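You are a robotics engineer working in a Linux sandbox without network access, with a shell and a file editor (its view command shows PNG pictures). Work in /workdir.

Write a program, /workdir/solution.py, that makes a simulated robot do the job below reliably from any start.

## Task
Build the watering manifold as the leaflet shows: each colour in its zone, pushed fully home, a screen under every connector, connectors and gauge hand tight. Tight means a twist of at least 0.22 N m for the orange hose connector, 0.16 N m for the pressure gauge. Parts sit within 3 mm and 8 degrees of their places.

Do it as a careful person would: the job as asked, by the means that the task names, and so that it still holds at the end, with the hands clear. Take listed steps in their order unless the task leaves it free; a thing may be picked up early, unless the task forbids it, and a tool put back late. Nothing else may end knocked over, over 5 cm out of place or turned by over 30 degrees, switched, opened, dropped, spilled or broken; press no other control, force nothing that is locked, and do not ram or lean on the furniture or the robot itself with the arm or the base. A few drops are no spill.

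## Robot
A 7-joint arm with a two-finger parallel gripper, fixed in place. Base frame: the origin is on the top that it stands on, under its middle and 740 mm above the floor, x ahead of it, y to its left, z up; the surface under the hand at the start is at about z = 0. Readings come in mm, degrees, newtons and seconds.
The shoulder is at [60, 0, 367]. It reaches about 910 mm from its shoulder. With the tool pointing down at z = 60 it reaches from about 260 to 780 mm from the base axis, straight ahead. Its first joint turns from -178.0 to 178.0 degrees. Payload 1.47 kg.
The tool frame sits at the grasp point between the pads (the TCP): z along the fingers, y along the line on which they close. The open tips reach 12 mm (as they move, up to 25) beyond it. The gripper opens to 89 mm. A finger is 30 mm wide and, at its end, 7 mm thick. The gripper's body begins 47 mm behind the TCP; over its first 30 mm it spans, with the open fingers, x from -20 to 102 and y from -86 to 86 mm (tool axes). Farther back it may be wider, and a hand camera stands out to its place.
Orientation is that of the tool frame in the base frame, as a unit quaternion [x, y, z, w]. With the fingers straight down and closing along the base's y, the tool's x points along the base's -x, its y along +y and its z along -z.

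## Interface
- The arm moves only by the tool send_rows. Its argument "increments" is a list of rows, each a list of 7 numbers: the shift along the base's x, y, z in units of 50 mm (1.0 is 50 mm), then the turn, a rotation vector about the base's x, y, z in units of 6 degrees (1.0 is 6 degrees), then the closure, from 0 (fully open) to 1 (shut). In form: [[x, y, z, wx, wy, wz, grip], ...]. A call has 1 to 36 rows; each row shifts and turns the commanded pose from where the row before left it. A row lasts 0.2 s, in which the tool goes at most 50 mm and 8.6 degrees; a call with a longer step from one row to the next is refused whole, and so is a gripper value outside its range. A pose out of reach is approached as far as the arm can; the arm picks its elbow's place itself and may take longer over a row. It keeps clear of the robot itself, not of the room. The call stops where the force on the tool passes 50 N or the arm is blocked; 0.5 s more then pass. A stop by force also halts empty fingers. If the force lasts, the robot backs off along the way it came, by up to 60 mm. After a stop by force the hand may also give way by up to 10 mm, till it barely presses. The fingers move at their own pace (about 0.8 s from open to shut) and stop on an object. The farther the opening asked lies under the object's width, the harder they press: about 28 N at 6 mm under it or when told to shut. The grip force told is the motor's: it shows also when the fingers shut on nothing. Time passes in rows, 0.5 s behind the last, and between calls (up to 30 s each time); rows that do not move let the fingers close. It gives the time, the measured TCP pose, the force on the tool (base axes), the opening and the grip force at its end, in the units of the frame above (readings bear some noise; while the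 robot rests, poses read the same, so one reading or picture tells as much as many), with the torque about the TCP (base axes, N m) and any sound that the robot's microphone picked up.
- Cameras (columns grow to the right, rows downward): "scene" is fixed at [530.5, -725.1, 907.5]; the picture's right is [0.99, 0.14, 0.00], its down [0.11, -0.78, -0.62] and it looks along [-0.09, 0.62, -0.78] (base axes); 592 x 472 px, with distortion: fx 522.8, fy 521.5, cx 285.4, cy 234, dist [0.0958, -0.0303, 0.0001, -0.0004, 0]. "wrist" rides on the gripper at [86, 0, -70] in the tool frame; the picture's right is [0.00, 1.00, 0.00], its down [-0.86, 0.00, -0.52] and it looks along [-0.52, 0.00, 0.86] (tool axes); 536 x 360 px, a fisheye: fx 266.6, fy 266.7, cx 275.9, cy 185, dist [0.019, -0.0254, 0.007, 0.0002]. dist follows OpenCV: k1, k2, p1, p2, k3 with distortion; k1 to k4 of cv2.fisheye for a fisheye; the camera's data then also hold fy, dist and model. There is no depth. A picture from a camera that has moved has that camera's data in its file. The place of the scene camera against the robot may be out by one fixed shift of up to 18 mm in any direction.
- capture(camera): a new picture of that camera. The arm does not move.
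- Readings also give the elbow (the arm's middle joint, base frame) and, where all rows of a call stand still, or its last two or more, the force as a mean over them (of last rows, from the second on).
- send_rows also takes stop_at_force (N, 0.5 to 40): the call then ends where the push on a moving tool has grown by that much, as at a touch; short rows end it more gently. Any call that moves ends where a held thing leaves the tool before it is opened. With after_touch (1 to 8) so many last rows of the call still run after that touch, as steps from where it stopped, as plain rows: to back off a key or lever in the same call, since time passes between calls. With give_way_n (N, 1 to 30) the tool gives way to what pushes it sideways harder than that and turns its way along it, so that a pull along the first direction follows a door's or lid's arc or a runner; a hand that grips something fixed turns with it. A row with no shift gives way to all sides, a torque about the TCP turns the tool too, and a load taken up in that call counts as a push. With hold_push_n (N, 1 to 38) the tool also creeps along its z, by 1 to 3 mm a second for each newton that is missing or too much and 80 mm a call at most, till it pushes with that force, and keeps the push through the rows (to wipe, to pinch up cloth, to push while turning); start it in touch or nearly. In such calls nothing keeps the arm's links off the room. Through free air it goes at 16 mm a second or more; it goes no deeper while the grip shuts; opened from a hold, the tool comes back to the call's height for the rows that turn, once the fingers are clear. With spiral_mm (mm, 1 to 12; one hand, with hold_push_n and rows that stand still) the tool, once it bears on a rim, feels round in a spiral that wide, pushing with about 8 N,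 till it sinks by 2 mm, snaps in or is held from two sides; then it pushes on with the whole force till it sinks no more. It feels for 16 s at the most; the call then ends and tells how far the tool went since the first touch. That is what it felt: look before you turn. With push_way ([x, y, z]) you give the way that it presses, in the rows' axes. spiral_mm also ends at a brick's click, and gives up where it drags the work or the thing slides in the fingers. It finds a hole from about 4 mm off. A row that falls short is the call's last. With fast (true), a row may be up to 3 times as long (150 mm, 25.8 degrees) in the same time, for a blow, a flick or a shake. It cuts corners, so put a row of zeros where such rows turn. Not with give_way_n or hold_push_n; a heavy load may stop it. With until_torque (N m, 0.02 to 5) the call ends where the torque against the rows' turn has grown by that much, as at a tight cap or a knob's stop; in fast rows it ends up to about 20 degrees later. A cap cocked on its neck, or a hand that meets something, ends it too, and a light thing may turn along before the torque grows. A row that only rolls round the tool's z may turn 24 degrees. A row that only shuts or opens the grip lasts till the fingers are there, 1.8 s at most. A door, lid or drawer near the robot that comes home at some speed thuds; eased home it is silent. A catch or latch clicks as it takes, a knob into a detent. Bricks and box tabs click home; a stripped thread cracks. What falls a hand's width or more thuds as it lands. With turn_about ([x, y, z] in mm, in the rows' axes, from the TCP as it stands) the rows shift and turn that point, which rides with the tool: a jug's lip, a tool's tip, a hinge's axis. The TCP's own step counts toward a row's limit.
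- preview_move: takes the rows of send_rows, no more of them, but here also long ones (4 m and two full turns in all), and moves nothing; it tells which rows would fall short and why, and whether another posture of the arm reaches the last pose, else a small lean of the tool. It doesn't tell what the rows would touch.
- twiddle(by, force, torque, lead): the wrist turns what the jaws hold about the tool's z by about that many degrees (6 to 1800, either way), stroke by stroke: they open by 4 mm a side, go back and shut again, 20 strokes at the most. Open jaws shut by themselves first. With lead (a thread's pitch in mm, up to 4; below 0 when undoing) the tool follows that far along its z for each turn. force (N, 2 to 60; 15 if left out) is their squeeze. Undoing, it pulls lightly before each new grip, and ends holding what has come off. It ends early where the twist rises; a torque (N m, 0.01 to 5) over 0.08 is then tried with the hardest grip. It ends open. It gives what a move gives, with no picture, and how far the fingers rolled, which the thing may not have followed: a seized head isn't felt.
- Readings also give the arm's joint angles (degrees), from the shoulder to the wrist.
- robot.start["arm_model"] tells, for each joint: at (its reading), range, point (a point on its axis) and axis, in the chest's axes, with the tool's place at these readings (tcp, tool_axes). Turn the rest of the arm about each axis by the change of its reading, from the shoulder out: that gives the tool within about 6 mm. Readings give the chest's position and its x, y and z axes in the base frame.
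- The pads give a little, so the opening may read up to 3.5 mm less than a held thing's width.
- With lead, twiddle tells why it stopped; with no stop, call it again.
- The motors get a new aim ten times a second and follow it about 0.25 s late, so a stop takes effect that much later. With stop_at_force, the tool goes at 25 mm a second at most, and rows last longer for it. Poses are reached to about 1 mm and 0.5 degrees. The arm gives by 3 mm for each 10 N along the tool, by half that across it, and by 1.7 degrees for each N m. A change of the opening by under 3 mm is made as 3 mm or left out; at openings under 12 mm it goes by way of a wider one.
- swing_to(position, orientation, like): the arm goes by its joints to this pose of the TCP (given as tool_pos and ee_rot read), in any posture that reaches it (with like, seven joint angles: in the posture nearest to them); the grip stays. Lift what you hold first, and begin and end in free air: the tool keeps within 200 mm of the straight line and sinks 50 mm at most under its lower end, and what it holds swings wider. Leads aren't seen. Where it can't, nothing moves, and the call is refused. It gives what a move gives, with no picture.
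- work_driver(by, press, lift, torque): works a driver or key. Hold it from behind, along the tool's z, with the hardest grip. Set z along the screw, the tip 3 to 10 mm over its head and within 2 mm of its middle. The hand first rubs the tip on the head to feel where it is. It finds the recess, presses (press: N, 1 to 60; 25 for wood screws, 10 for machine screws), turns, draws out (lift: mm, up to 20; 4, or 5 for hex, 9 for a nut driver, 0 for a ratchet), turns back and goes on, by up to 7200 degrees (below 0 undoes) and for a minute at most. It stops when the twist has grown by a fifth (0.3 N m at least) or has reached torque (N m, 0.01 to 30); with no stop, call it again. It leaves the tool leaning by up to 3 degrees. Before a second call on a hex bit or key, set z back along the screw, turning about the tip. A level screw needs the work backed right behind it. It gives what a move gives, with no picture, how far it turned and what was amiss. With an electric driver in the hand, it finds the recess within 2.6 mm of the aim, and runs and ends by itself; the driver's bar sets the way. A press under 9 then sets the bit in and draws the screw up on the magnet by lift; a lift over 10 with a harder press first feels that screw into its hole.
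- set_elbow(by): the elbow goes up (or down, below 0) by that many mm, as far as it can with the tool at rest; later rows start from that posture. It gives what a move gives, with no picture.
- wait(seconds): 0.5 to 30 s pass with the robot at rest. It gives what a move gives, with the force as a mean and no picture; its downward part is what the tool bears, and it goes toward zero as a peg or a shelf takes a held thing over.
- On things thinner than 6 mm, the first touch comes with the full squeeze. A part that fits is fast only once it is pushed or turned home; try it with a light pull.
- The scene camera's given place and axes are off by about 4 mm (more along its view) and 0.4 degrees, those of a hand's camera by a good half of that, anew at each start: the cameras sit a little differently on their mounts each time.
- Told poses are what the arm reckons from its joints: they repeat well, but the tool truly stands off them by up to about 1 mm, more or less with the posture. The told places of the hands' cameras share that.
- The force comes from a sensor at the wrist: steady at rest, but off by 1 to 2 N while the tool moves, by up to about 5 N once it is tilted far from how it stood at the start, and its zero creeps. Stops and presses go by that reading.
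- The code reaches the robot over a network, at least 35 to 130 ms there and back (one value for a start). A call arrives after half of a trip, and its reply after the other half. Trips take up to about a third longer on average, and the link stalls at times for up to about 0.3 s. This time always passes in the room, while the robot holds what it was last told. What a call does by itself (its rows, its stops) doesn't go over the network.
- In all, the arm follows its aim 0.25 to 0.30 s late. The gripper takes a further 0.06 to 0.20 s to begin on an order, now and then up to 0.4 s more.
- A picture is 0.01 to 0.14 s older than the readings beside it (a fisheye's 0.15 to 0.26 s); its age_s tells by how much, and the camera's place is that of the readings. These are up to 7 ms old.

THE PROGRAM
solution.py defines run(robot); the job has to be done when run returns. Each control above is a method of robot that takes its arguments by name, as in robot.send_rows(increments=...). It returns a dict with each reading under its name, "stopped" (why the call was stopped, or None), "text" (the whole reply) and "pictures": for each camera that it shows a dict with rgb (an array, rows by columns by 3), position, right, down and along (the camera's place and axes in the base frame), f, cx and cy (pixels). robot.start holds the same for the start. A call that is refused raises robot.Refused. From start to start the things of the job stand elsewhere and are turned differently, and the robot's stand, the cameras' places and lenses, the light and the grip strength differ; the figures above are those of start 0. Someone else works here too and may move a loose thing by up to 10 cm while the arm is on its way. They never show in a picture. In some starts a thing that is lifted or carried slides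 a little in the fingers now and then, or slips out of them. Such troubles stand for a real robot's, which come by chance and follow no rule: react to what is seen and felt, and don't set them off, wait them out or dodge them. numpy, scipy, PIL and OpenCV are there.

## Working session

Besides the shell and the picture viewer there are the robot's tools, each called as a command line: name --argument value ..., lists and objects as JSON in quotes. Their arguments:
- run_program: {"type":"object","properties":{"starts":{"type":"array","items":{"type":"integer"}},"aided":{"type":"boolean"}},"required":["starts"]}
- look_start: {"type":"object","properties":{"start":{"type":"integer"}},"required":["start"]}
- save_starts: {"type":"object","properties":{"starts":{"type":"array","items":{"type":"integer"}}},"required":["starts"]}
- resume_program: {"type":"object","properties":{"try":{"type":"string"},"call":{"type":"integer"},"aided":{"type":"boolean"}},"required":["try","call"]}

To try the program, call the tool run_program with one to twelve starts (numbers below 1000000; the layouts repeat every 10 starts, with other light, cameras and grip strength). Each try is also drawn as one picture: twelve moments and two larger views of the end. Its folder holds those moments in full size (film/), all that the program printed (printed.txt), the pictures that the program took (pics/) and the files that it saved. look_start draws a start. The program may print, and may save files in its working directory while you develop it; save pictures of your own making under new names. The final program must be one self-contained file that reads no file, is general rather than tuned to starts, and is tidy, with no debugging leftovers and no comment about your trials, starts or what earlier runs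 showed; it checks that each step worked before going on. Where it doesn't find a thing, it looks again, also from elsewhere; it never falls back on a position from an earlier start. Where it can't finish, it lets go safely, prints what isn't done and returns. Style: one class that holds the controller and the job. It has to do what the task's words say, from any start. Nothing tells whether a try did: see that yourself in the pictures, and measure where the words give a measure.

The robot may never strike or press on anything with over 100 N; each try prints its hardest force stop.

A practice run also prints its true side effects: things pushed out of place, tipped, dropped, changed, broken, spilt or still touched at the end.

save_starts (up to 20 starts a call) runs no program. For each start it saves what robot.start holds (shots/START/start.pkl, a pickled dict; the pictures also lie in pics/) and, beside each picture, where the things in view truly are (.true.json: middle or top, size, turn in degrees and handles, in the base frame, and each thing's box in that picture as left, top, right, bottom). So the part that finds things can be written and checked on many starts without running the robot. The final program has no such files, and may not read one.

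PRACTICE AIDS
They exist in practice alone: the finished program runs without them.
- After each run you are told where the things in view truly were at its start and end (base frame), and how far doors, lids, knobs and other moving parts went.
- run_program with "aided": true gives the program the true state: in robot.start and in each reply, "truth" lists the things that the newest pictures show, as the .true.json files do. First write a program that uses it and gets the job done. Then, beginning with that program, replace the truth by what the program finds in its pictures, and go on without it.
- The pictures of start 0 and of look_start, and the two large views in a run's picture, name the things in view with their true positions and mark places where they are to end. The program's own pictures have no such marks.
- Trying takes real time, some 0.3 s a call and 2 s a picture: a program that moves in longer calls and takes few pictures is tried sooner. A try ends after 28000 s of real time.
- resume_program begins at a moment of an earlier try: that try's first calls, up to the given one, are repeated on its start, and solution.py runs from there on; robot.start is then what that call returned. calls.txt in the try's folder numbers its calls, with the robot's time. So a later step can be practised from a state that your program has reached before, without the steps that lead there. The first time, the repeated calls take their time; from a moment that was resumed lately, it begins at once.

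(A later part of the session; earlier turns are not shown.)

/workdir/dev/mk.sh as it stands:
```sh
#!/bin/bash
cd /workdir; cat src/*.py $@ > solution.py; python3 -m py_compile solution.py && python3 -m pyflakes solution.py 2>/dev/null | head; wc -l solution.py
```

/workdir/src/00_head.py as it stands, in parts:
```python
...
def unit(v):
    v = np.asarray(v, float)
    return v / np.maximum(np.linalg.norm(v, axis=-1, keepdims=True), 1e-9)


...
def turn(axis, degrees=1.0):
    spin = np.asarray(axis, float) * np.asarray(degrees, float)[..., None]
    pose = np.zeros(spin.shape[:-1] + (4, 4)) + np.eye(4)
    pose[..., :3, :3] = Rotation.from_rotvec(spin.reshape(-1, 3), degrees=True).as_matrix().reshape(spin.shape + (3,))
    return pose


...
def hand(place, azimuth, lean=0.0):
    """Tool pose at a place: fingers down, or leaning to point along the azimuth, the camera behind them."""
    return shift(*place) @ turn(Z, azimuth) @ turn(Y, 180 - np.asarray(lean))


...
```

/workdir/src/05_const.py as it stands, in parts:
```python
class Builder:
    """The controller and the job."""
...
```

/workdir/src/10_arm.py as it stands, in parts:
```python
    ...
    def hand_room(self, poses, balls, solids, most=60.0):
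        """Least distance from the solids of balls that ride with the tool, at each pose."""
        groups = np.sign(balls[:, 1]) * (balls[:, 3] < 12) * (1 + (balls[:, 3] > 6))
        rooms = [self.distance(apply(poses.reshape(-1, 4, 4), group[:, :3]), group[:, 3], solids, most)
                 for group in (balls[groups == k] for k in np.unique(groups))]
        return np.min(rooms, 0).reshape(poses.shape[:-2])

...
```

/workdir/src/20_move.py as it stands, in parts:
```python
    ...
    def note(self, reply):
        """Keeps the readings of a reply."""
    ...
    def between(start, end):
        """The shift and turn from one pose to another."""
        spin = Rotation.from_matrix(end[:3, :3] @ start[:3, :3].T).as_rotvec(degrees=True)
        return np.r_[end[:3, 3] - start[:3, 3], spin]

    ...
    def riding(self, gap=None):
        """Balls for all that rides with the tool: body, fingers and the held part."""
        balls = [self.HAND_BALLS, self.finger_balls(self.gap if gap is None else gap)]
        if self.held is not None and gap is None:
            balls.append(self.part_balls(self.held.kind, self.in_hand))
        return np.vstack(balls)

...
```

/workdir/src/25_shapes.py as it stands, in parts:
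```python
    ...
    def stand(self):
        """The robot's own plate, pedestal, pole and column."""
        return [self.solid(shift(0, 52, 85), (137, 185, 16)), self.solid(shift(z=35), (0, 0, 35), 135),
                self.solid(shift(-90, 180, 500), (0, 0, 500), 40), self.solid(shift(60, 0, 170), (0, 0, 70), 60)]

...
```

run_program --starts '[406,16,1016,6,1006,1026,1036,1046]' --aided true

```text
start 406: the program ran to its end; ended at 352 s after 147 calls; force stops 0; side effects: none; picture: runs/065_start406/film.png
truly, at the start (base frame, mm): filter screen middle [774.0, 96.0, 7.0], turned -157.0 degrees; filter screen middle [515.0, 378.0, 7.0], turned 61.0 degrees; filter screen middle [246.0, 334.0, 7.0], turned -55.0 degrees; white riser middle [409.0, 333.0, 11.0], turned -133.0 degrees; red shut-off valve middle [173.0, -63.0, 15.0], turned -176.0 degrees; orange hose connector middle [685.0, 149.0, 18.0], turned 75.0 degrees; grey riser middle [705.0, 225.0, 11.0], turned 91.0 degrees; blue shut-off valve middle [240.0, 156.0, 14.0], turned 16.0 degrees; orange hose connector middle [718.0, 16.0, 18.0], turned 7.0 degrees; purple riser middle [633.0, 335.0, 11.0], turned 54.0 degrees; green shut-off valve middle [252.0, 49.0, 14.0], turned -8.0 degrees; orange hose connector middle [320.0, 358.0, 18.0], turned 117.0 degrees; pressure gauge middle [403.0, 39.0, 20.0], turned 114.0 degrees; plywood screen holder middle [460.0, 233.0, 11.0], turned 180.0 degrees
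truly, at the end (base frame, mm): filter screen middle [774.0, 96.0, 7.0], turned -157.0 degrees; filter screen middle [515.0, 378.0, 7.0], turned 61.0 degrees; filter screen middle [246.0, 334.0, 7.0], turned -55.0 degrees; white riser middle [409.0, 333.0, 11.0], turned -133.0 degrees; red shut-off valve middle [255.0, 453.0, 14.0], turned 135.0 degrees; orange hose connector middle [685.0, 149.0, 18.0], turned 75.0 degrees; grey riser middle [705.0, 225.0, 11.0], turned 91.0 degrees; blue shut-off valve middle [240.0, 156.0, 14.0], turned 16.0 degrees; orange hose connector middle [718.0, 16.0, 18.0], turned 7.0 degrees; purple riser middle [633.0, 335.0, 11.0], turned 54.0 degrees; green shut-off valve middle [252.0, 49.0, 14.0], turned -8.0 degrees; orange hose connector middle [320.0, 358.0, 18.0], turned 117.0 degrees; pressure gauge middle [403.0, 39.0, 20.0], turned 114.0 degrees; plywood screen holder middle [460.0, 233.0, 11.0], turned 180.0 degrees; unfolded red t-shirt middle [-118.0, 383.0, 26.0], its own corners (two of the hem, then the upper outer ends) [[-141.0, 438.0, 6.0], [-94.0, 413.0, 2.0], [-152.0, 374.0, 1.0], [28.0, 385.0, 7.0]], the middle of its top edge [-80.0, 344.0, 2.0], 20% lying open
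59 Setback: the arm falls short of the red valve
84 Setback: the arm falls short of the red valve
142 got red valve
calls 147 clock 351.5 cpu 160

start 16: the program ran to its end; ended at 690 s after 328 calls; force stops 0; side effects: none; picture: runs/065_start16/film.png
truly, at the start (base frame, mm): filter screen middle [774.0, 96.0, 7.0], turned -157.0 degrees; filter screen middle [515.0, 378.0, 7.0], turned 61.0 degrees; filter screen middle [246.0, 334.0, 7.0], turned -55.0 degrees; white riser middle [409.0, 333.0, 11.0], turned -133.0 degrees; red shut-off valve middle [173.0, -63.0, 15.0], turned -176.0 degrees; orange hose connector middle [685.0, 149.0, 18.0], turned 75.0 degrees; grey riser middle [705.0, 225.0, 11.0], turned 91.0 degrees; blue shut-off valve middle [240.0, 156.0, 14.0], turned 16.0 degrees; orange hose connector middle [718.0, 16.0, 18.0], turned 7.0 degrees; purple riser middle [633.0, 335.0, 11.0], turned 54.0 degrees; green shut-off valve middle [252.0, 49.0, 14.0], turned -8.0 degrees; orange hose connector middle [320.0, 358.0, 18.0], turned 117.0 degrees; pressure gauge middle [403.0, 39.0, 20.0], turned 114.0 degrees; manifold leaflet middle [460.0, -112.0, 131.0], turned 179.0 degrees; plywood screen holder middle [460.0, 233.0, 11.0], turned 180.0 degrees
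truly, at the end (base frame, mm): filter screen middle [774.0, 96.0, 7.0], turned -157.0 degrees; filter screen middle [515.0, 378.0, 7.0], turned 61.0 degrees; filter screen middle [246.0, 334.0, 7.0], turned -55.0 degrees; white riser middle [409.0, 333.0, 11.0], turned -133.0 degrees; red shut-off valve middle [266.0, 443.0, 14.0], turned 27.0 degrees; orange hose connector middle [685.0, 149.0, 18.0], turned 75.0 degrees; grey riser middle [705.0, 225.0, 11.0], turned 91.0 degrees; blue shut-off valve middle [240.0, 156.0, 14.0], turned 16.0 degrees; orange hose connector middle [718.0, 16.0, 18.0], turned 7.0 degrees; purple riser middle [633.0, 335.0, 11.0], turned 54.0 degrees; green shut-off valve middle [252.0, 49.0, 14.0], turned -8.0 degrees; orange hose connector middle [320.0, 358.0, 18.0], turned 117.0 degrees; pressure gauge middle [403.0, 39.0, 20.0], turned 114.0 degrees; plywood screen holder middle [460.0, 233.0, 11.0], turned 180.0 degrees; unfolded red t-shirt middle [-118.0, 383.0, 26.0], its own corners (two of the hem, then the upper outer ends) [[-141.0, 438.0, 6.0], [-94.0, 413.0, 2.0], [-152.0, 374.0, 1.0], [28.0, 385.0, 7.0]], the middle of its top edge [-80.0, 344.0, 2.0], 20% lying open
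57 Setback: the arm falls short of the red valve
86 Setback: the arm does not take the planned posture
106 Setback: the arm falls short of the red valve
127 Setback: the arm falls short of the red valve
149 Setback: the arm falls short of the red valve
172 Setback: the arm falls short of the red valve
195 Setback: the arm falls short of the red valve
217 Setback: the arm falls short of the red valve
252 Setback: the arm does not take the planned posture
272 Setback: the arm falls short of the red valve
323 got red valve
calls 328 clock 689.8 cpu 272

start 1016: the program ran to its end; ended at 440 s after 195 calls; force stops 0; side effects: none; picture: runs/065_start1016/film.png
truly, at the start (base frame, mm): filter screen middle [774.0, 96.0, 7.0], turned -157.0 degrees; filter screen middle [515.0, 378.0, 7.0], turned 61.0 degrees; filter screen middle [246.0, 334.0, 7.0], turned -55.0 degrees; white riser middle [409.0, 333.0, 11.0], turned -133.0 degrees; red shut-off valve middle [173.0, -63.0, 15.0], turned -176.0 degrees; orange hose connector middle [685.0, 149.0, 18.0], turned 75.0 degrees; grey riser middle [705.0, 225.0, 11.0], turned 91.0 degrees; blue shut-off valve middle [240.0, 156.0, 14.0], turned 16.0 degrees; orange hose connector middle [718.0, 16.0, 18.0], turned 7.0 degrees; purple riser middle [633.0, 335.0, 11.0], turned 54.0 degrees; green shut-off valve middle [252.0, 49.0, 14.0], turned -8.0 degrees; orange hose connector middle [320.0, 358.0, 18.0], turned 117.0 degrees; pressure gauge middle [403.0, 39.0, 20.0], turned 114.0 degrees; plywood screen holder middle [460.0, 233.0, 11.0], turned 180.0 degrees
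truly, at the end (base frame, mm): filter screen middle [774.0, 96.0, 7.0], turned -157.0 degrees; filter screen middle [515.0, 378.0, 7.0], turned 61.0 degrees; filter screen middle [246.0, 334.0, 7.0], turned -55.0 degrees; white riser middle [409.0, 333.0, 11.0], turned -133.0 degrees; red shut-off valve middle [267.0, 445.0, 14.0], turned 28.0 degrees; orange hose connector middle [685.0, 149.0, 18.0], turned 75.0 degrees; grey riser middle [705.0, 225.0, 11.0], turned 91.0 degrees; blue shut-off valve middle [240.0, 156.0, 14.0], turned 16.0 degrees; orange hose connector middle [718.0, 16.0, 18.0], turned 7.0 degrees; purple riser middle [633.0, 335.0, 11.0], turned 54.0 degrees; green shut-off valve middle [252.0, 49.0, 14.0], turned -8.0 degrees; orange hose connector middle [320.0, 358.0, 18.0], turned 117.0 degrees; pressure gauge middle [403.0, 39.0, 20.0], turned 114.0 degrees; plywood screen holder middle [460.0, 233.0, 11.0], turned 180.0 degrees; unfolded red t-shirt middle [-118.0, 383.0, 26.0], its own corners (two of the hem, then the upper outer ends) [[-141.0, 438.0, 6.0], [-94.0, 413.0, 2.0], [-152.0, 374.0, 1.0], [28.0, 385.0, 7.0]], the middle of its top edge [-80.0, 344.0, 2.0], 20% lying open
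60 Setback: the arm falls short of the red valve
94 Setback: the arm does not take the planned posture
114 Setback: the arm falls short of the red valve
134 Setback: the arm falls short of the red valve
190 got red valve
calls 195 clock 439.9 cpu 201

start 6: the program ran to its end; ended at 262 s after 119 calls; force stops 0; side effects: none; picture: runs/065_start6/film.png
truly, at the start (base frame, mm): filter screen middle [774.0, 96.0, 7.0], turned -157.0 degrees; filter screen middle [515.0, 378.0, 7.0], turned 61.0 degrees; filter screen middle [246.0, 334.0, 7.0], turned -55.0 degrees; white riser middle [409.0, 333.0, 11.0], turned -133.0 degrees; red shut-off valve middle [173.0, -63.0, 15.0], turned -176.0 degrees; orange hose connector middle [685.0, 149.0, 18.0], turned 75.0 degrees; grey riser middle [705.0, 225.0, 11.0], turned 91.0 degrees; blue shut-off valve middle [240.0, 156.0, 14.0], turned 16.0 degrees; orange hose connector middle [718.0, 16.0, 18.0], turned 7.0 degrees; purple riser middle [633.0, 335.0, 11.0], turned 54.0 degrees; green shut-off valve middle [252.0, 49.0, 14.0], turned -8.0 degrees; orange hose connector middle [320.0, 358.0, 18.0], turned 117.0 degrees; pressure gauge middle [403.0, 39.0, 20.0], turned 114.0 degrees; manifold leaflet middle [460.0, -112.0, 131.0], turned 179.0 degrees
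truly, at the end (base frame, mm): filter screen middle [774.0, 96.0, 7.0], turned -157.0 degrees; filter screen middle [515.0, 378.0, 7.0], turned 61.0 degrees; filter screen middle [246.0, 334.0, 7.0], turned -55.0 degrees; white riser middle [409.0, 333.0, 11.0], turned -133.0 degrees; red shut-off valve middle [268.0, 445.0, 14.0], turned 27.0 degrees; orange hose connector middle [685.0, 149.0, 18.0], turned 75.0 degrees; grey riser middle [705.0, 225.0, 11.0], turned 91.0 degrees; blue shut-off valve middle [240.0, 156.0, 14.0], turned 16.0 degrees; orange hose connector middle [718.0, 16.0, 18.0], turned 7.0 degrees; purple riser middle [633.0, 335.0, 11.0], turned 54.0 degrees; green shut-off valve middle [252.0, 49.0, 14.0], turned -8.0 degrees; orange hose connector middle [320.0, 358.0, 18.0], turned 117.0 degrees; pressure gauge middle [403.0, 39.0, 20.0], turned 114.0 degrees; plywood screen holder middle [460.0, 233.0, 11.0], turned 180.0 degrees; unfolded red t-shirt middle [-118.0, 383.0, 26.0], its own corners (two of the hem, then the upper outer ends) [[-141.0, 438.0, 6.0], [-94.0, 413.0, 2.0], [-152.0, 374.0, 1.0], [28.0, 385.0, 7.0]], the middle of its top edge [-80.0, 344.0, 2.0], 20% lying open
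60 Setback: the arm falls short of the red valve
114 got red valve
calls 119 clock 262.2 cpu 118

start 1006: the program ran to its end; ended at 224 s after 110 calls; force stops 0; side effects: none; picture: runs/065_start1006/film.png
truly, at the start (base frame, mm): filter screen middle [774.0, 96.0, 7.0], turned -157.0 degrees; filter screen middle [515.0, 378.0, 7.0], turned 61.0 degrees; filter screen middle [246.0, 334.0, 7.0], turned -55.0 degrees; white riser middle [409.0, 333.0, 11.0], turned -133.0 degrees; red shut-off valve middle [173.0, -63.0, 15.0], turned -176.0 degrees; orange hose connector middle [685.0, 149.0, 18.0], turned 75.0 degrees; grey riser middle [705.0, 225.0, 11.0], turned 91.0 degrees; blue shut-off valve middle [240.0, 156.0, 14.0], turned 16.0 degrees; orange hose connector middle [718.0, 16.0, 18.0], turned 7.0 degrees; purple riser middle [633.0, 335.0, 11.0], turned 54.0 degrees; green shut-off valve middle [252.0, 49.0, 14.0], turned -8.0 degrees; orange hose connector middle [320.0, 358.0, 18.0], turned 117.0 degrees; pressure gauge middle [403.0, 39.0, 20.0], turned 114.0 degrees; manifold leaflet middle [460.0, -112.0, 131.0], turned 179.0 degrees
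truly, at the end (base frame, mm): filter screen middle [774.0, 96.0, 7.0], turned -157.0 degrees; filter screen middle [515.0, 378.0, 7.0], turned 61.0 degrees; filter screen middle [246.0, 334.0, 7.0], turned -55.0 degrees; white riser middle [409.0, 333.0, 11.0], turned -133.0 degrees; red shut-off valve middle [259.0, 437.0, 14.0], turned -81.0 degrees; orange hose connector middle [685.0, 149.0, 18.0], turned 75.0 degrees; grey riser middle [705.0, 225.0, 11.0], turned 91.0 degrees; blue shut-off valve middle [240.0, 156.0, 14.0], turned 16.0 degrees; orange hose connector middle [718.0, 16.0, 18.0], turned 7.0 degrees; purple riser middle [633.0, 335.0, 11.0], turned 54.0 degrees; green shut-off valve middle [252.0, 49.0, 14.0], turned -8.0 degrees; orange hose connector middle [320.0, 358.0, 18.0], turned 117.0 degrees; pressure gauge middle [403.0, 39.0, 20.0], turned 114.0 degrees; plywood screen holder middle [460.0, 233.0, 11.0], turned 180.0 degrees; unfolded red t-shirt middle [-118.0, 383.0, 26.0], its own corners (two of the hem, then the upper outer ends) [[-141.0, 438.0, 6.0], [-94.0, 413.0, 2.0], [-152.0, 374.0, 1.0], [28.0, 385.0, 7.0]], the middle of its top edge [-80.0, 344.0, 2.0], 20% lying open
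61 Setback: the arm falls short of the red valve
105 got red valve
calls 110 clock 224.2 cpu 91

start 1026: the program ran to its end; ended at 256 s after 108 calls; force stops 0; side effects: none; picture: runs/065_start1026/film.png
truly, at the start (base frame, mm): filter screen middle [774.0, 96.0, 7.0], turned -157.0 degrees; filter screen middle [515.0, 378.0, 7.0], turned 61.0 degrees; filter screen middle [246.0, 334.0, 7.0], turned -55.0 degrees; white riser middle [409.0, 333.0, 11.0], turned -133.0 degrees; red shut-off valve middle [173.0, -63.0, 15.0], turned -176.0 degrees; orange hose connector middle [685.0, 149.0, 18.0], turned 75.0 degrees; grey riser middle [705.0, 225.0, 11.0], turned 91.0 degrees; blue shut-off valve middle [240.0, 156.0, 14.0], turned 16.0 degrees; orange hose connector middle [718.0, 16.0, 18.0], turned 7.0 degrees; purple riser middle [633.0, 335.0, 11.0], turned 54.0 degrees; green shut-off valve middle [252.0, 49.0, 14.0], turned -8.0 degrees; orange hose connector middle [320.0, 358.0, 18.0], turned 117.0 degrees; pressure gauge middle [403.0, 39.0, 20.0], turned 114.0 degrees; manifold leaflet middle [460.0, -112.0, 131.0], turned 179.0 degrees; plywood screen holder middle [460.0, 233.0, 11.0], turned 180.0 degrees
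truly, at the end (base frame, mm): filter screen middle [774.0, 96.0, 7.0], turned -157.0 degrees; filter screen middle [515.0, 378.0, 7.0], turned 61.0 degrees; filter screen middle [246.0, 334.0, 7.0], turned -55.0 degrees; white riser middle [409.0, 333.0, 11.0], turned -133.0 degrees; red shut-off valve middle [267.0, 445.0, 14.0], turned 27.0 degrees; orange hose connector middle [685.0, 149.0, 18.0], turned 75.0 degrees; grey riser middle [705.0, 225.0, 11.0], turned 91.0 degrees; blue shut-off valve middle [240.0, 156.0, 14.0], turned 16.0 degrees; orange hose connector middle [718.0, 16.0, 18.0], turned 7.0 degrees; purple riser middle [633.0, 335.0, 11.0], turned 54.0 degrees; green shut-off valve middle [252.0, 49.0, 14.0], turned -8.0 degrees; orange hose connector middle [320.0, 358.0, 18.0], turned 117.0 degrees; pressure gauge middle [403.0, 39.0, 20.0], turned 114.0 degrees; plywood screen holder middle [460.0, 233.0, 11.0], turned 180.0 degrees; unfolded red t-shirt middle [-118.0, 383.0, 26.0], its own corners (two of the hem, then the upper outer ends) [[-141.0, 438.0, 6.0], [-94.0, 413.0, 2.0], [-152.0, 374.0, 1.0], [28.0, 385.0, 7.0]], the middle of its top edge [-80.0, 344.0, 2.0], 20% lying open
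103 got red valve
calls 108 clock 255.5 cpu 136

start 1036: the program ran to its end; ended at 189 s after 92 calls; force stops 0; side effects: none; picture: runs/065_start1036/film.png
truly, at the start (base frame, mm): filter screen middle [774.0, 96.0, 7.0], turned -157.0 degrees; filter screen middle [515.0, 378.0, 7.0], turned 61.0 degrees; filter screen middle [246.0, 334.0, 7.0], turned -55.0 degrees; white riser middle [409.0, 333.0, 11.0], turned -133.0 degrees; red shut-off valve middle [173.0, -63.0, 15.0], turned -176.0 degrees; orange hose connector middle [685.0, 149.0, 18.0], turned 75.0 degrees; grey riser middle [705.0, 225.0, 11.0], turned 91.0 degrees; blue shut-off valve middle [240.0, 156.0, 14.0], turned 16.0 degrees; orange hose connector middle [718.0, 16.0, 18.0], turned 7.0 degrees; purple riser middle [633.0, 335.0, 11.0], turned 54.0 degrees; green shut-off valve middle [252.0, 49.0, 14.0], turned -8.0 degrees; orange hose connector middle [320.0, 358.0, 18.0], turned 117.0 degrees; pressure gauge middle [403.0, 39.0, 20.0], turned 114.0 degrees; plywood screen holder middle [460.0, 233.0, 11.0], turned 180.0 degrees
truly, at the end (base frame, mm): filter screen middle [774.0, 96.0, 7.0], turned -157.0 degrees; filter screen middle [515.0, 378.0, 7.0], turned 61.0 degrees; filter screen middle [246.0, 334.0, 7.0], turned -55.0 degrees; white riser middle [409.0, 333.0, 11.0], turned -133.0 degrees; red shut-off valve middle [266.0, 445.0, 14.0], turned 27.0 degrees; orange hose connector middle [685.0, 149.0, 18.0], turned 75.0 degrees; grey riser middle [705.0, 225.0, 11.0], turned 91.0 degrees; blue shut-off valve middle [240.0, 156.0, 14.0], turned 16.0 degrees; orange hose connector middle [718.0, 16.0, 18.0], turned 7.0 degrees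; purple riser middle [633.0, 335.0, 11.0], turned 54.0 degrees; green shut-off valve middle [252.0, 49.0, 14.0], turned -8.0 degrees; orange hose connector middle [320.0, 358.0, 18.0], turned 117.0 degrees; pressure gauge middle [403.0, 39.0, 20.0], turned 114.0 degrees; plywood screen holder middle [460.0, 233.0, 11.0], turned 180.0 degrees; unfolded red t-shirt middle [-118.0, 383.0, 26.0], its own corners (two of the hem, then the upper outer ends) [[-141.0, 438.0, 6.0], [-94.0, 413.0, 2.0], [-152.0, 374.0, 1.0], [28.0, 385.0, 7.0]], the middle of its top edge [-80.0, 344.0, 2.0], 20% lying open
87 got red valve
calls 92 clock 189.0 cpu 91

start 1046: the program ran to its end; ended at 316 s after 141 calls; force stops 0; side effects: none; picture: runs/065_start1046/film.png
truly, at the start (base frame, mm): filter screen middle [774.0, 96.0, 7.0], turned -157.0 degrees; filter screen middle [515.0, 378.0, 7.0], turned 61.0 degrees; filter screen middle [246.0, 334.0, 7.0], turned -55.0 degrees; white riser middle [409.0, 333.0, 11.0], turned -133.0 degrees; red shut-off valve middle [173.0, -63.0, 15.0], turned -176.0 degrees; orange hose connector middle [685.0, 149.0, 18.0], turned 75.0 degrees; grey riser middle [705.0, 225.0, 11.0], turned 91.0 degrees; blue shut-off valve middle [240.0, 156.0, 14.0], turned 16.0 degrees; orange hose connector middle [718.0, 16.0, 18.0], turned 7.0 degrees; purple riser middle [633.0, 335.0, 11.0], turned 54.0 degrees; green shut-off valve middle [252.0, 49.0, 14.0], turned -8.0 degrees; orange hose connector middle [320.0, 358.0, 18.0], turned 117.0 degrees; pressure gauge middle [403.0, 39.0, 20.0], turned 114.0 degrees; plywood screen holder middle [460.0, 233.0, 11.0], turned 180.0 degrees
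truly, at the end (base frame, mm): filter screen middle [774.0, 96.0, 7.0], turned -157.0 degrees; filter screen middle [515.0, 378.0, 7.0], turned 61.0 degrees; filter screen middle [246.0, 334.0, 7.0], turned -55.0 degrees; white riser middle [409.0, 333.0, 11.0], turned -133.0 degrees; red shut-off valve middle [265.0, 444.0, 14.0], turned 27.0 degrees; orange hose connector middle [685.0, 149.0, 18.0], turned 75.0 degrees; grey riser middle [705.0, 225.0, 11.0], turned 91.0 degrees; blue shut-off valve middle [240.0, 156.0, 14.0], turned 16.0 degrees; orange hose connector middle [718.0, 16.0, 18.0], turned 7.0 degrees; purple riser middle [633.0, 335.0, 11.0], turned 54.0 degrees; green shut-off valve middle [252.0, 49.0, 14.0], turned -8.0 degrees; orange hose connector middle [320.0, 358.0, 18.0], turned 117.0 degrees; pressure gauge middle [403.0, 39.0, 20.0], turned 114.0 degrees; plywood screen holder middle [460.0, 233.0, 11.0], turned 180.0 degrees; unfolded red t-shirt middle [-118.0, 383.0, 26.0], its own corners (two of the hem, then the upper outer ends) [[-141.0, 438.0, 6.0], [-94.0, 413.0, 2.0], [-152.0, 374.0, 1.0], [28.0, 385.0, 7.0]], the middle of its top edge [-80.0, 344.0, 2.0], 20% lying open
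58 Setback: the arm falls short of the red valve
80 Setback: the arm falls short of the red valve
136 got red valve
calls 141 clock 315.7 cpu 154
```

```bash
cd /workdir && for s in 16 406 1016 6 1006 1026 1036 1046; do echo == $s; grep -E "lean |falls short|DEVIATES|LEANT|-> gap|stop_at_force': 4" runs/065_start$s/log.txt | cut -c1-150 | awk '!/stop_at_force/ || !seen[$6$7$8]++' | sed 's/F \[.*//' | head -40; done | cut -c1-140 | head -150
```

```text
== 16
  48   92.1    -> lean 25 b75 s67 w26+10 room 1.6 q [ 26.  -7. -16. 175. -26.  36. -62.]
  54  108.0    . send {'stop_at_force': 4} [194.8, -10.2, 72.1] 
  55  109.7    . send {'stop_at_force': 4} [194.6, -10.5, 70.7] 
  57  122.5  !! Setback: the arm falls short of the red valve
 104  194.0    . send {'stop_at_force': 4} [196.4, -24.4, 61.9] 
 106  206.1  !! Setback: the arm falls short of the red valve
 117  223.2    -> lean 20 b89 s68 w26+16 room 1.9 q [-44.  28.  46. 150. 146. -36. 120.]
 125  243.1    . send {'stop_at_force': 4} [191.2, -26.7, 61.2] 
 126  245.3    . send {'stop_at_force': 4} [186.0, -27.1, 46.9] 
 127  247.5    . send {'stop_at_force': 4} [186.1, -27.1, 46.9] 
 127  250.1  !! Setback: the arm falls short of the red valve
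 138  266.2    -> lean 25 b75 s67 w26+10 room 1.5 q [ 35.  -7. -25. 175. -29.  37. -59.]
 146  284.4    . send {'stop_at_force': 4} [194.1, -9.3, 70.5] 
 147  286.1    . send {'stop_at_force': 4} [194.3, -9.1, 70.6] 
 149  299.1  !! Setback: the arm falls short of the red valve
 159  327.4    -> lean 20 b89 s68 w26+10 room 2.9 q [-39.  28.  43. 150. 146. -35. 122.]
 170  354.5    . send {'stop_at_force': 4} [190.0, -26.2, 56.9] 
 171  356.8    . send {'stop_at_force': 4} [184.3, -26.7, 41.7] 
 172  361.6  !! Setback: the arm falls short of the red valve
 183  380.5    -> lean 25 b75 s67 w26+10 room 1.1 q [  71.   42.  -61.  150. -143.  -37.   58.]
 192  401.4    . send {'stop_at_force': 4} [194.0, -9.6, 70.1] 
 193  403.1    . send {'stop_at_force': 4} [194.0, -9.4, 70.2] 
 195  415.9  !! Setback: the arm falls short of the red valve
 207  435.3    -> lean 24 b75 s69 w26+10 room 1.5 q [ 29.  -7. -20. 175. -26.  36. -62.]
 214  451.7    . send {'stop_at_force': 4} [193.8, -7.7, 72.5] 
 215  453.4    . send {'stop_at_force': 4} [193.9, -7.6, 72.6] 
 217  466.6  !! Setback: the arm falls short of the red valve
 263  531.8    -> lean 24 b75 s69 w26+10 room 1.1 q [ 33.  -7. -24. 175. -27.  36. -61.]
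 269  551.1    . send {'stop_at_force': 4} [194.0, -8.6, 70.2] 
 270  552.8    . send {'stop_at_force': 4} [194.0, -8.4, 69.3] 
 272  565.2  !! Setback: the arm falls short of the red valve
 283  582.8    -> lean 20 b89 s68 w26+10 room 4.0 q [-37.  27.  43. 150. 147. -35. 123.]
 289  601.5    . send {'stop_at_force': 4} [191.3, -25.7, 60.3] 
 290  603.7    . send {'stop_at_force': 4} [184.3, -25.9, 41.0] 
 291  605.9    . send {'stop_at_force': 4} [184.3, -26.0, 41.1] 
 293  609.7    -> gap 25.1
 313  660.7    -> lean 17 b75 s29 w38+16 room 8.2 q [ 43.  23.  19. 144.   1.  -2. 119.]
 319  670.5    . send {'stop_at_force': 4} [257.9, 429.1, 61.3] 
 320  673.5    . send {'stop_at_force': 4} [258.5, 436.2, 39.4] 
 321  675.7    . send {'stop_at_force': 4} [258.3, 436.9, 37.6] 
== 406
  47   89.1    -> lean 25 b75 s67 w26+10 room 1.1 q [ 34.  -6. -25. 175. -29.  36. -60.]
  56  110.5    . send {'stop_at_force': 4} [194.6, -8.7, 72.8] 
  57  111.9    . send {'stop_at_force': 4} [194.8, -8.6, 73.0] 
  58  115.5    . send {'stop_at_force': 4} [194.8, -8.5, 73.0] 
  59  126.0  !! Setback: the arm falls short of the red valve
  71  149.2    -> lean 24 b75 s69 w26+6 room 2.0 q [  68.   40.  -60.  150. -143.  -36.   56.]
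  81  173.4    . send {'stop_at_force': 4} [193.8, -8.3, 72.1] 
  82  175.1    . send {'stop_at_force': 4} [193.9, -8.2, 72.1] 
  83  178.5    . send {'stop_at_force': 4} [193.1, -8.8, 72.3] 
  84  188.6  !! Setback: the arm falls short of the red valve
 108  281.1    . send {'stop_at_force': 4} [182.2, -57.5, 58.7] 
 109  283.3    . send {'stop_at_force': 4} [176.7, -61.6, 37.0] 
 110  285.5    . send {'stop_at_force': 4} [176.2, -61.6, 34.8] 
 112  290.0    -> gap 71.5
 130  320.9    -> lean 31 b59 s-2 w33+16 room 4.9 q [56. 43. -1. 97. 21. 67.  5.]
 138  332.7    . send {'stop_at_force': 4} [259.3, 429.4, 54.5] 
 139  335.0    . send {'stop_at_force': 4} [248.4, 425.6, 34.1] 
 140  337.2    . send {'stop_at_force': 4} [247.9, 424.9, 32.1] 
 142  341.8    -> gap 33.7
== 1016
  49   93.8    -> lean 23 b75 s67 w26+10 room 2.0 q [  65.   38.  -60.  151. -145.  -36.   55.]
  57  116.2    . send {'stop_at_force': 4} [195.2, -11.9, 71.4] 
  58  118.0    . send {'stop_at_force': 4} [195.4, -11.8, 71.6] 
  60  130.0  !! Setback: the arm falls short of the red valve
 106  196.7    -> lean 24 b75 s67 w26+10 room 2.0 q [ 20.  -8. -11. 175. -24.  36. -64.]
 112  212.0    . send {'stop_at_force': 4} [194.9, -9.3, 74.0] 
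 113  213.8    . send {'stop_at_force': 4} [195.1, -9.4, 73.1] 
 114  217.3    . send {'stop_at_force': 4} [199.4, -18.3, 77.0] 
 114  217.3    LEANT send_rows [85.2, -21.8, -91.2, 172.3, -60.4, 46.8, -41.0] .0], [0.0, 0.0, 1.0]] hardest press of base, trunk or arm so 
 114  220.9  !! Setback: the arm falls short of the red valve
 115  220.9  LEANT send_rows [81.3, -26.1, -83.3, 171.7, -56.1, 51.9, -42.0]  something, up to 7 N chest position: [0.1, -0.1, 367.0] chest 
 116  222.0    LEANT swing_to [43.7, -17.7, -22.3, 159.0, -34.1, 69.7, -102.9] earm leant on something, up to 20 N chest position: [0.1, -0.
 124  236.9    -> lean 24 b75 s67 w26+10 room 1.9 q [  69.   40.  -61.  150. -143.  -37.   56.]
 131  257.4    . send {'stop_at_force': 4} [195.7, -9.4, 71.2] 
 132  259.2    . send {'stop_at_force': 4} [195.9, -9.3, 71.2] 
 134  271.8  !! Setback: the arm falls short of the red valve
 145  292.4    -> lean 20 b89 s68 w26+10 room 3.4 q [-36.  28.  46. 151. 142. -36. 131.]
 153  320.9    . send {'stop_at_force': 4} [191.6, -23.5, 57.9] 
 154  323.2    . send {'stop_at_force': 4} [185.1, -24.6, 41.0] 
 155  325.5    . send {'stop_at_force': 4} [185.2, -24.6, 41.0] 
 157  330.4    -> gap 25.2
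 181  412.6    -> lean 14 b75 s29 w38+16 room 14.1 q [ 54.  24.   8. 133.  32.  18.  95.]
 186  421.0    . send {'stop_at_force': 4} [268.8, 432.8, 61.4] 
 187  423.3    . send {'stop_at_force': 4} [266.0, 438.9, 39.2] 
 188  425.5    . send {'stop_at_force': 4} [266.0, 439.4, 37.1] 
 190  429.9    -> gap 38.4
== 6
  49   92.7    -> lean 24 b75 s67 w26+10 room 2.4 q [ 30.  -7. -22. 175. -27.  36. -62.]
  57  113.2    . send {'stop_at_force': 4} [195.2, -10.8, 67.8] 
  58  115.0    . send {'stop_at_force': 4} [195.3, -10.7, 67.9] 
  59  118.0    . send {'stop_at_force': 4} [194.7, -12.2, 66.1] 
  60  128.9  !! Setback: the arm falls short of the red valve
  73  150.6    -> lean 20 b89 s68 w26+10 room 4.6 q [-35.  25.  37. 149. 152. -34. 115.]
  82  175.4    . send {'stop_at_force': 4} [191.6, -28.4, 60.2] 
  83  177.6    . send {'stop_at_force': 4} [185.1, -28.4, 41.0] 
  84  179.8    . send {'stop_at_force': 4} [185.1, -28.5, 41.1] 
  86  183.5    -> gap 25.6
 103  233.3    -> lean 14 b75 s29 w38+16 room 14.0 q [ 58.  24.   5. 133.  35.  18.  92.]
 110  243.8    . send {'stop_at_force': 4} [268.3, 432.9, 60.7] 
 111  246.0    . send {'stop_at_force': 4} [265.4, 438.4, 39.0] 
 112  248.2    . send {'stop_at_force': 4} [266.2, 438.8, 37.0] 
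 114  252.6    -> gap 38.4
== 1006
  49   90.5    -> lean 24 b75 s67 w26+10 room 2.2 q [ -1.  27.  26. 150. 147. -35. 141.]
  58  114.5    . send {'stop_at_force': 4} [195.0, -10.2, 72.4] 
  59  116.2    . send {'stop_at_force': 4} [194.9, -10.2, 72.4] 
  61  129.3  !! Setback: the arm falls short of the red valve
  73  148.2    -> lean 20 b89 s68 w26+10 room 4.8 q [ 13. -11. -24. 176. -15.  35. -90.]
  79  161.5    . send {'stop_at_force': 4} [192.1, -27.5, 60.7] 
  80  163.9    . send {'stop_at_force': 4} [184.5, -26.8, 40.0] 
  81  166.1    . send {'stop_at_force': 4} [184.8, -26.8, 40.1] 
  83  171.2    -> gap 25.5
  96  195.4    -> lean 15 b75 s29 w38+16 room 14.0 q [ 68.  24.   1. 131. -40.  21. -84.]
 101  206.0    . send {'stop_at_force': 4} [248.1, 442.1, 61.1] 
 102  208.2    . send {'stop_at_force': 4} [254.3, 442.3, 38.6] 
 103  210.4    . send {'stop_at_force': 4} [255.0, 442.6, 36.2] 
 105  214.5    -> gap 38.5
== 1026
  55  102.0    -> lean 20 b89 s68 w26+10 room 4.5 q [-37.  27.  43. 150. 146. -35. 125.]
  67  134.5    . send {'stop_at_force': 4} [190.9, -26.0, 59.4] 
  68  136.7    . send {'stop_at_force': 4} [185.0, -26.6, 41.5] 
  69  138.9    . send {'stop_at_force': 4} [185.1, -26.7, 41.5] 
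  71  143.5    -> gap 25.5
  92  225.3    -> lean 14 b74 s29 w38+16 room 14.1 q [ 51.  24.  11. 134.  28.  17.  98.]
  99  236.9    . send {'stop_at_force': 4} [265.4, 431.3, 60.0] 
 100  239.1    . send {'stop_at_force': 4} [262.7, 437.1, 38.0] 
 101  241.3    . send {'stop_at_force': 4} [262.7, 436.9, 36.1] 
 103  245.5    -> gap 38.4
== 1036
  48   88.1    -> lean 20 b89 s68 w26+10 room 4.4 q [-33.  25.  38. 150. 150. -34. 119.]
  57  112.8    . send {'stop_at_force': 4} [191.3, -26.0, 59.6] 
  58  114.9    . send {'stop_at_force': 4} [184.1, -26.9, 41.0] 
  59  117.1    . send {'stop_at_force': 4} [184.2, -26.8, 41.1] 
  61  120.6    -> gap 25.6
  78  162.4    -> lean 14 b75 s29 w38+16 room 14.0 q [ 58.  24.   4. 133.  33.  18.  94.]
  83  170.9    . send {'stop_at_force': 4} [265.7, 433.2, 60.8] 
  84  173.0    . send {'stop_at_force': 4} [263.9, 437.8, 38.3] 
  85  175.2    . send {'stop_at_force': 4} [264.0, 437.8, 36.2] 
  87  179.4    -> gap 38.4
== 1046
  46   85.3    -> lean 24 b74 s67 w26+10 room 1.8 q [ 38.  -8. -30. 175. -30.  37. -60.]
  55  107.0    . send {'stop_at_force': 4} [195.5, -10.7, 72.2] 
  56  108.6    . send {'stop_at_force': 4} [195.4, -10.6, 71.1] 
  58  121.3  !! Setback: the arm falls short of the red valve
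  70  142.6    -> lean 24 b75 s67 w26+10 room 1.7 q [ 19.  -7.  -9. 176. -24.  36. -64.]
  77  158.0    . send {'stop_at_force': 4} [194.4, -10.1, 72.6] 
  78  159.6    . send {'stop_at_force': 4} [194.5, -9.9, 72.7] 
  79  163.0    . send {'stop_at_force': 4} [194.5, -10.0, 72.7] 
```

```bash
cd /workdir && sed -n 50,56p runs/065_start16/calls.txt; cat > solution.py <<'E'
import numpy as np
from scipy.spatial.transform import Rotation
def run(robot):
    s=robot.start; R=Rotation.from_quat(s['ee_rot']).as_matrix(); print(s['tool_pos'],s['ee_rot'],s['joint angles'],s['finger_gap'])
    c=1-s['finger_gap']/88.8
    for step,n in ((2,30),(10,6),(60,1)):
        r=robot.preview_move(increments=[[*(R[:,2]*step/50).tolist(),0,0,0,c]]*n)
        print({k:v for k,v in r.items() if k!='pictures'})
    r=robot.preview_move(increments=[[0,0,0.1,0,0,0,c]]*2)
    print({k:v for k,v in r.items() if k!='pictures'})
    r=robot.send_rows(increments=[[*(R[:,2]*5/50).tolist(),0,0,0,c]]*8,stop_at_force=4)
    print({k:v for k,v in r.items() if k!='pictures'})
E
```

```text
50 105.6 s swing_to
51 107.0 s swing_to
52 108.0 s wait
53 108.1 s capture
54 109.7 s send_rows
55 113.1 s send_rows
56 120.9 s send_rows
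```

resume_program --try "065_start16" --call 53

```text
start 16: the program ran to its end; ended at 110 s after 5 calls; force stops 0; side effects: none; picture: runs/066_start16/film.png
truly, at the start (base frame, mm): filter screen middle [774.0, 96.0, 7.0], turned -157.0 degrees; filter screen middle [515.0, 378.0, 7.0], turned 61.0 degrees; filter screen middle [246.0, 334.0, 7.0], turned -55.0 degrees; white riser middle [409.0, 333.0, 11.0], turned -133.0 degrees; red shut-off valve middle [173.0, -63.0, 15.0], turned -176.0 degrees; orange hose connector middle [685.0, 149.0, 18.0], turned 75.0 degrees; grey riser middle [705.0, 225.0, 11.0], turned 91.0 degrees; blue shut-off valve middle [240.0, 156.0, 14.0], turned 16.0 degrees; orange hose connector middle [718.0, 16.0, 18.0], turned 7.0 degrees; purple riser middle [633.0, 335.0, 11.0], turned 54.0 degrees; green shut-off valve middle [252.0, 49.0, 14.0], turned -8.0 degrees; orange hose connector middle [320.0, 358.0, 18.0], turned 117.0 degrees; pressure gauge middle [403.0, 39.0, 20.0], turned 114.0 degrees; manifold leaflet middle [460.0, -112.0, 131.0], turned 179.0 degrees; plywood screen holder middle [460.0, 233.0, 11.0], turned 180.0 degrees
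truly, at the end (base frame, mm): filter screen middle [774.0, 96.0, 7.0], turned -157.0 degrees; filter screen middle [515.0, 378.0, 7.0], turned 61.0 degrees; filter screen middle [246.0, 334.0, 7.0], turned -55.0 degrees; white riser middle [409.0, 333.0, 11.0], turned -133.0 degrees; red shut-off valve middle [173.0, -63.0, 15.0], turned -176.0 degrees; orange hose connector middle [685.0, 149.0, 18.0], turned 75.0 degrees; grey riser middle [705.0, 225.0, 11.0], turned 91.0 degrees; blue shut-off valve middle [240.0, 156.0, 14.0], turned 16.0 degrees; orange hose connector middle [718.0, 16.0, 18.0], turned 7.0 degrees; purple riser middle [633.0, 335.0, 11.0], turned 54.0 degrees; green shut-off valve middle [252.0, 49.0, 14.0], turned -8.0 degrees; orange hose connector middle [320.0, 358.0, 18.0], turned 117.0 degrees; pressure gauge middle [403.0, 39.0, 20.0], turned 114.0 degrees; manifold leaflet middle [460.0, -112.0, 131.0], turned 179.0 degrees; plywood screen holder middle [460.0, 233.0, 11.0], turned 180.0 degrees
[199.8, -4.0, 88.4] [0.65, 0.729, -0.216, -0.019] [22.0, -6.9, -11.9, 175.4, -25.7, 35.7, -61.9] 35.6
{'stopped': None, 'text': 'every row is in reach', 'every row is in reach': ''}
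{'stopped': None, 'text': "would fall short: row 3, 4, 5, 6 (row 3: the arm would meet the robot's body; short by 10.0 mm and 0.0 degrees; no clear posture reaches the last pose from here; it does with the tool turned by [-2.0, 14.0, -4.0] degrees about the base axes)", 'would fall short': "row 3, 4, 5, 6 (row 3: the arm would meet the robot's body; short by 10.0 mm and 0.0 degrees; no clear posture reaches the last pose from here; it does with the tool turned by [-2.0, 14.0, -4.0] degrees about the base axes)"}
{'stopped': None, 'text': "would fall short: row 1 (row 1: the arm would meet the robot's body; short by 41.0 mm and 0.0 degrees; no clear posture reaches the last pose from here; it does with the tool turned by [-2.0, 14.0, -4.0] degrees about the base axes)", 'would fall short': "row 1 (row 1: the arm would meet the robot's body; short by 41.0 mm and 0.0 degrees; no clear posture reaches the last pose from here; it does with the tool turned by [-2.0, 14.0, -4.0] degrees about the base axes)"}
{'stopped': None, 'text': 'every row is in reach', 'every row is in reach': ''}
{'stopped': None, 'text': "clock: 110.0\ntool_pos: [194.1, -9.8, 70.9]\nee_rot: [0.65, 0.728, -0.217, -0.019]\ncontact_force: [-0.8, -0.2, -0.5]\ntorque: [0.0, -0.09, 0.04]\nfinger_gap: 35.6\ngrasp_force: 0.1\njoint angles: [20.3, -0.8, -12.7, 175.6, -30.5, 29.5, -59.1]\nelbow: [108.0, 4.9, 661.0]\nout of reach, approached as far as the arm can: row 5 (row 5: the arm would meet the robot's body; short by 5.0 mm and 0.0 degrees)\njoints allow a turn about the tool's z of: [230.0, -50.0]\nchest position: [-0.1, -0.1, 367.0]\nchest axes: [[1.0, 0.0, 0.0], [0.0, 1.0, 0.0], [0.0, 0.0, 1.0]]", 'clock': 110.0, 'tool_pos': [194.1, -9.8, 70.9], 'ee_rot': [0.65, 0.728, -0.217, -0.019], 'contact_force': [-0.8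, -0.2, -0.5], 'torque': [0.0, -0.09, 0.04], 'finger_gap': 35.6, 'grasp_force': 0.1, 'joint angles': [20.3, -0.8, -12.7, 175.6, -30.5, 29.5, -59.1], 'elbow': [108.0, 4.9, 661.0], 'out of reach, approached as far as the arm can': "row 5 (row 5: the arm would meet the robot's body; short by 5.0 mm and 0.0 degrees)", "joints allow a turn about the tool's z of": [230.0, -50.0], 'chest position': [-0.1, -0.1, 367.0], 'chest axes': [[1.0, 0.0, 0.0], [0.0, 1.0, 0.0], [0.0, 0.0, 1.0]]}
```

```bash
cd /workdir && cat > dev/x_p.py <<'E'

import re, pickle
def run(robot):
    b=Builder.__new__(Builder); b.held=None; b.heard=''; b.note(robot.start); rng=np.random.default_rng(1); out=[]
    c=1-b.gap/88.8; balls=b.riding(); stand=b.stand()
    while len(out)<500:
        P=hand((rng.uniform(190,260),rng.uniform(-80,120),rng.uniform(25,110)),rng.uniform(130,230),rng.uniform(0,45))@turn(Z,rng.uniform(0,360))
        d=unit([-1,rng.normal(0,.2),rng.normal(-.2,.4)])
        if not 25<b.hand_room(P[None],balls,stand)[0]<50: continue
        e=b.between(b.pose,P); 
        if np.linalg.norm(e[3:])>170: continue
        rows=[[1.6,0,0.4,0,0,0,c],[0,0,0,*(e[3:]/6).tolist(),c],[*((e[:3]-[80,0,20])/50).tolist(),0,0,0,c],[*(d*70/50).tolist(),0,0,0,c]]
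        try: t=robot.preview_move(increments=rows)['text']
        except robot.Refused as x: t=str(x)
        out.append((P,d,t))
    pickle.dump(out,open('pv.pkl','wb'))
E
dev/mk.sh dev/x_p.py
```

```text
1692 solution.py
```

resume_program --try "065_start16" --call 53

```text
start 16: the program ran to its end; ended at 139 s after 500 calls; force stops 0; side effects: none; picture: runs/067_start16/film.png
truly, at the start (base frame, mm): filter screen middle [774.0, 96.0, 7.0], turned -157.0 degrees; filter screen middle [515.0, 378.0, 7.0], turned 61.0 degrees; filter screen middle [246.0, 334.0, 7.0], turned -55.0 degrees; white riser middle [409.0, 333.0, 11.0], turned -133.0 degrees; red shut-off valve middle [173.0, -63.0, 15.0], turned -176.0 degrees; orange hose connector middle [685.0, 149.0, 18.0], turned 75.0 degrees; grey riser middle [705.0, 225.0, 11.0], turned 91.0 degrees; blue shut-off valve middle [240.0, 156.0, 14.0], turned 16.0 degrees; orange hose connector middle [718.0, 16.0, 18.0], turned 7.0 degrees; purple riser middle [633.0, 335.0, 11.0], turned 54.0 degrees; green shut-off valve middle [252.0, 49.0, 14.0], turned -8.0 degrees; orange hose connector middle [320.0, 358.0, 18.0], turned 117.0 degrees; pressure gauge middle [403.0, 39.0, 20.0], turned 114.0 degrees; manifold leaflet middle [460.0, -112.0, 131.0], turned 179.0 degrees; plywood screen holder middle [460.0, 233.0, 11.0], turned 180.0 degrees
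truly, at the end (base frame, mm): filter screen middle [774.0, 96.0, 7.0], turned -157.0 degrees; filter screen middle [515.0, 378.0, 7.0], turned 61.0 degrees; filter screen middle [246.0, 334.0, 7.0], turned -55.0 degrees; white riser middle [409.0, 333.0, 11.0], turned -133.0 degrees; red shut-off valve middle [173.0, -63.0, 15.0], turned -176.0 degrees; orange hose connector middle [685.0, 149.0, 18.0], turned 75.0 degrees; grey riser middle [705.0, 225.0, 11.0], turned 91.0 degrees; blue shut-off valve middle [240.0, 156.0, 14.0], turned 16.0 degrees; orange hose connector middle [718.0, 16.0, 18.0], turned 7.0 degrees; purple riser middle [633.0, 335.0, 11.0], turned 54.0 degrees; green shut-off valve middle [252.0, 49.0, 14.0], turned -8.0 degrees; orange hose connector middle [320.0, 358.0, 18.0], turned 117.0 degrees; pressure gauge middle [403.0, 39.0, 20.0], turned 114.0 degrees; manifold leaflet middle [460.0, -112.0, 131.0], turned 179.0 degrees; plywood screen holder middle [460.0, 233.0, 11.0], turned 180.0 degrees
```

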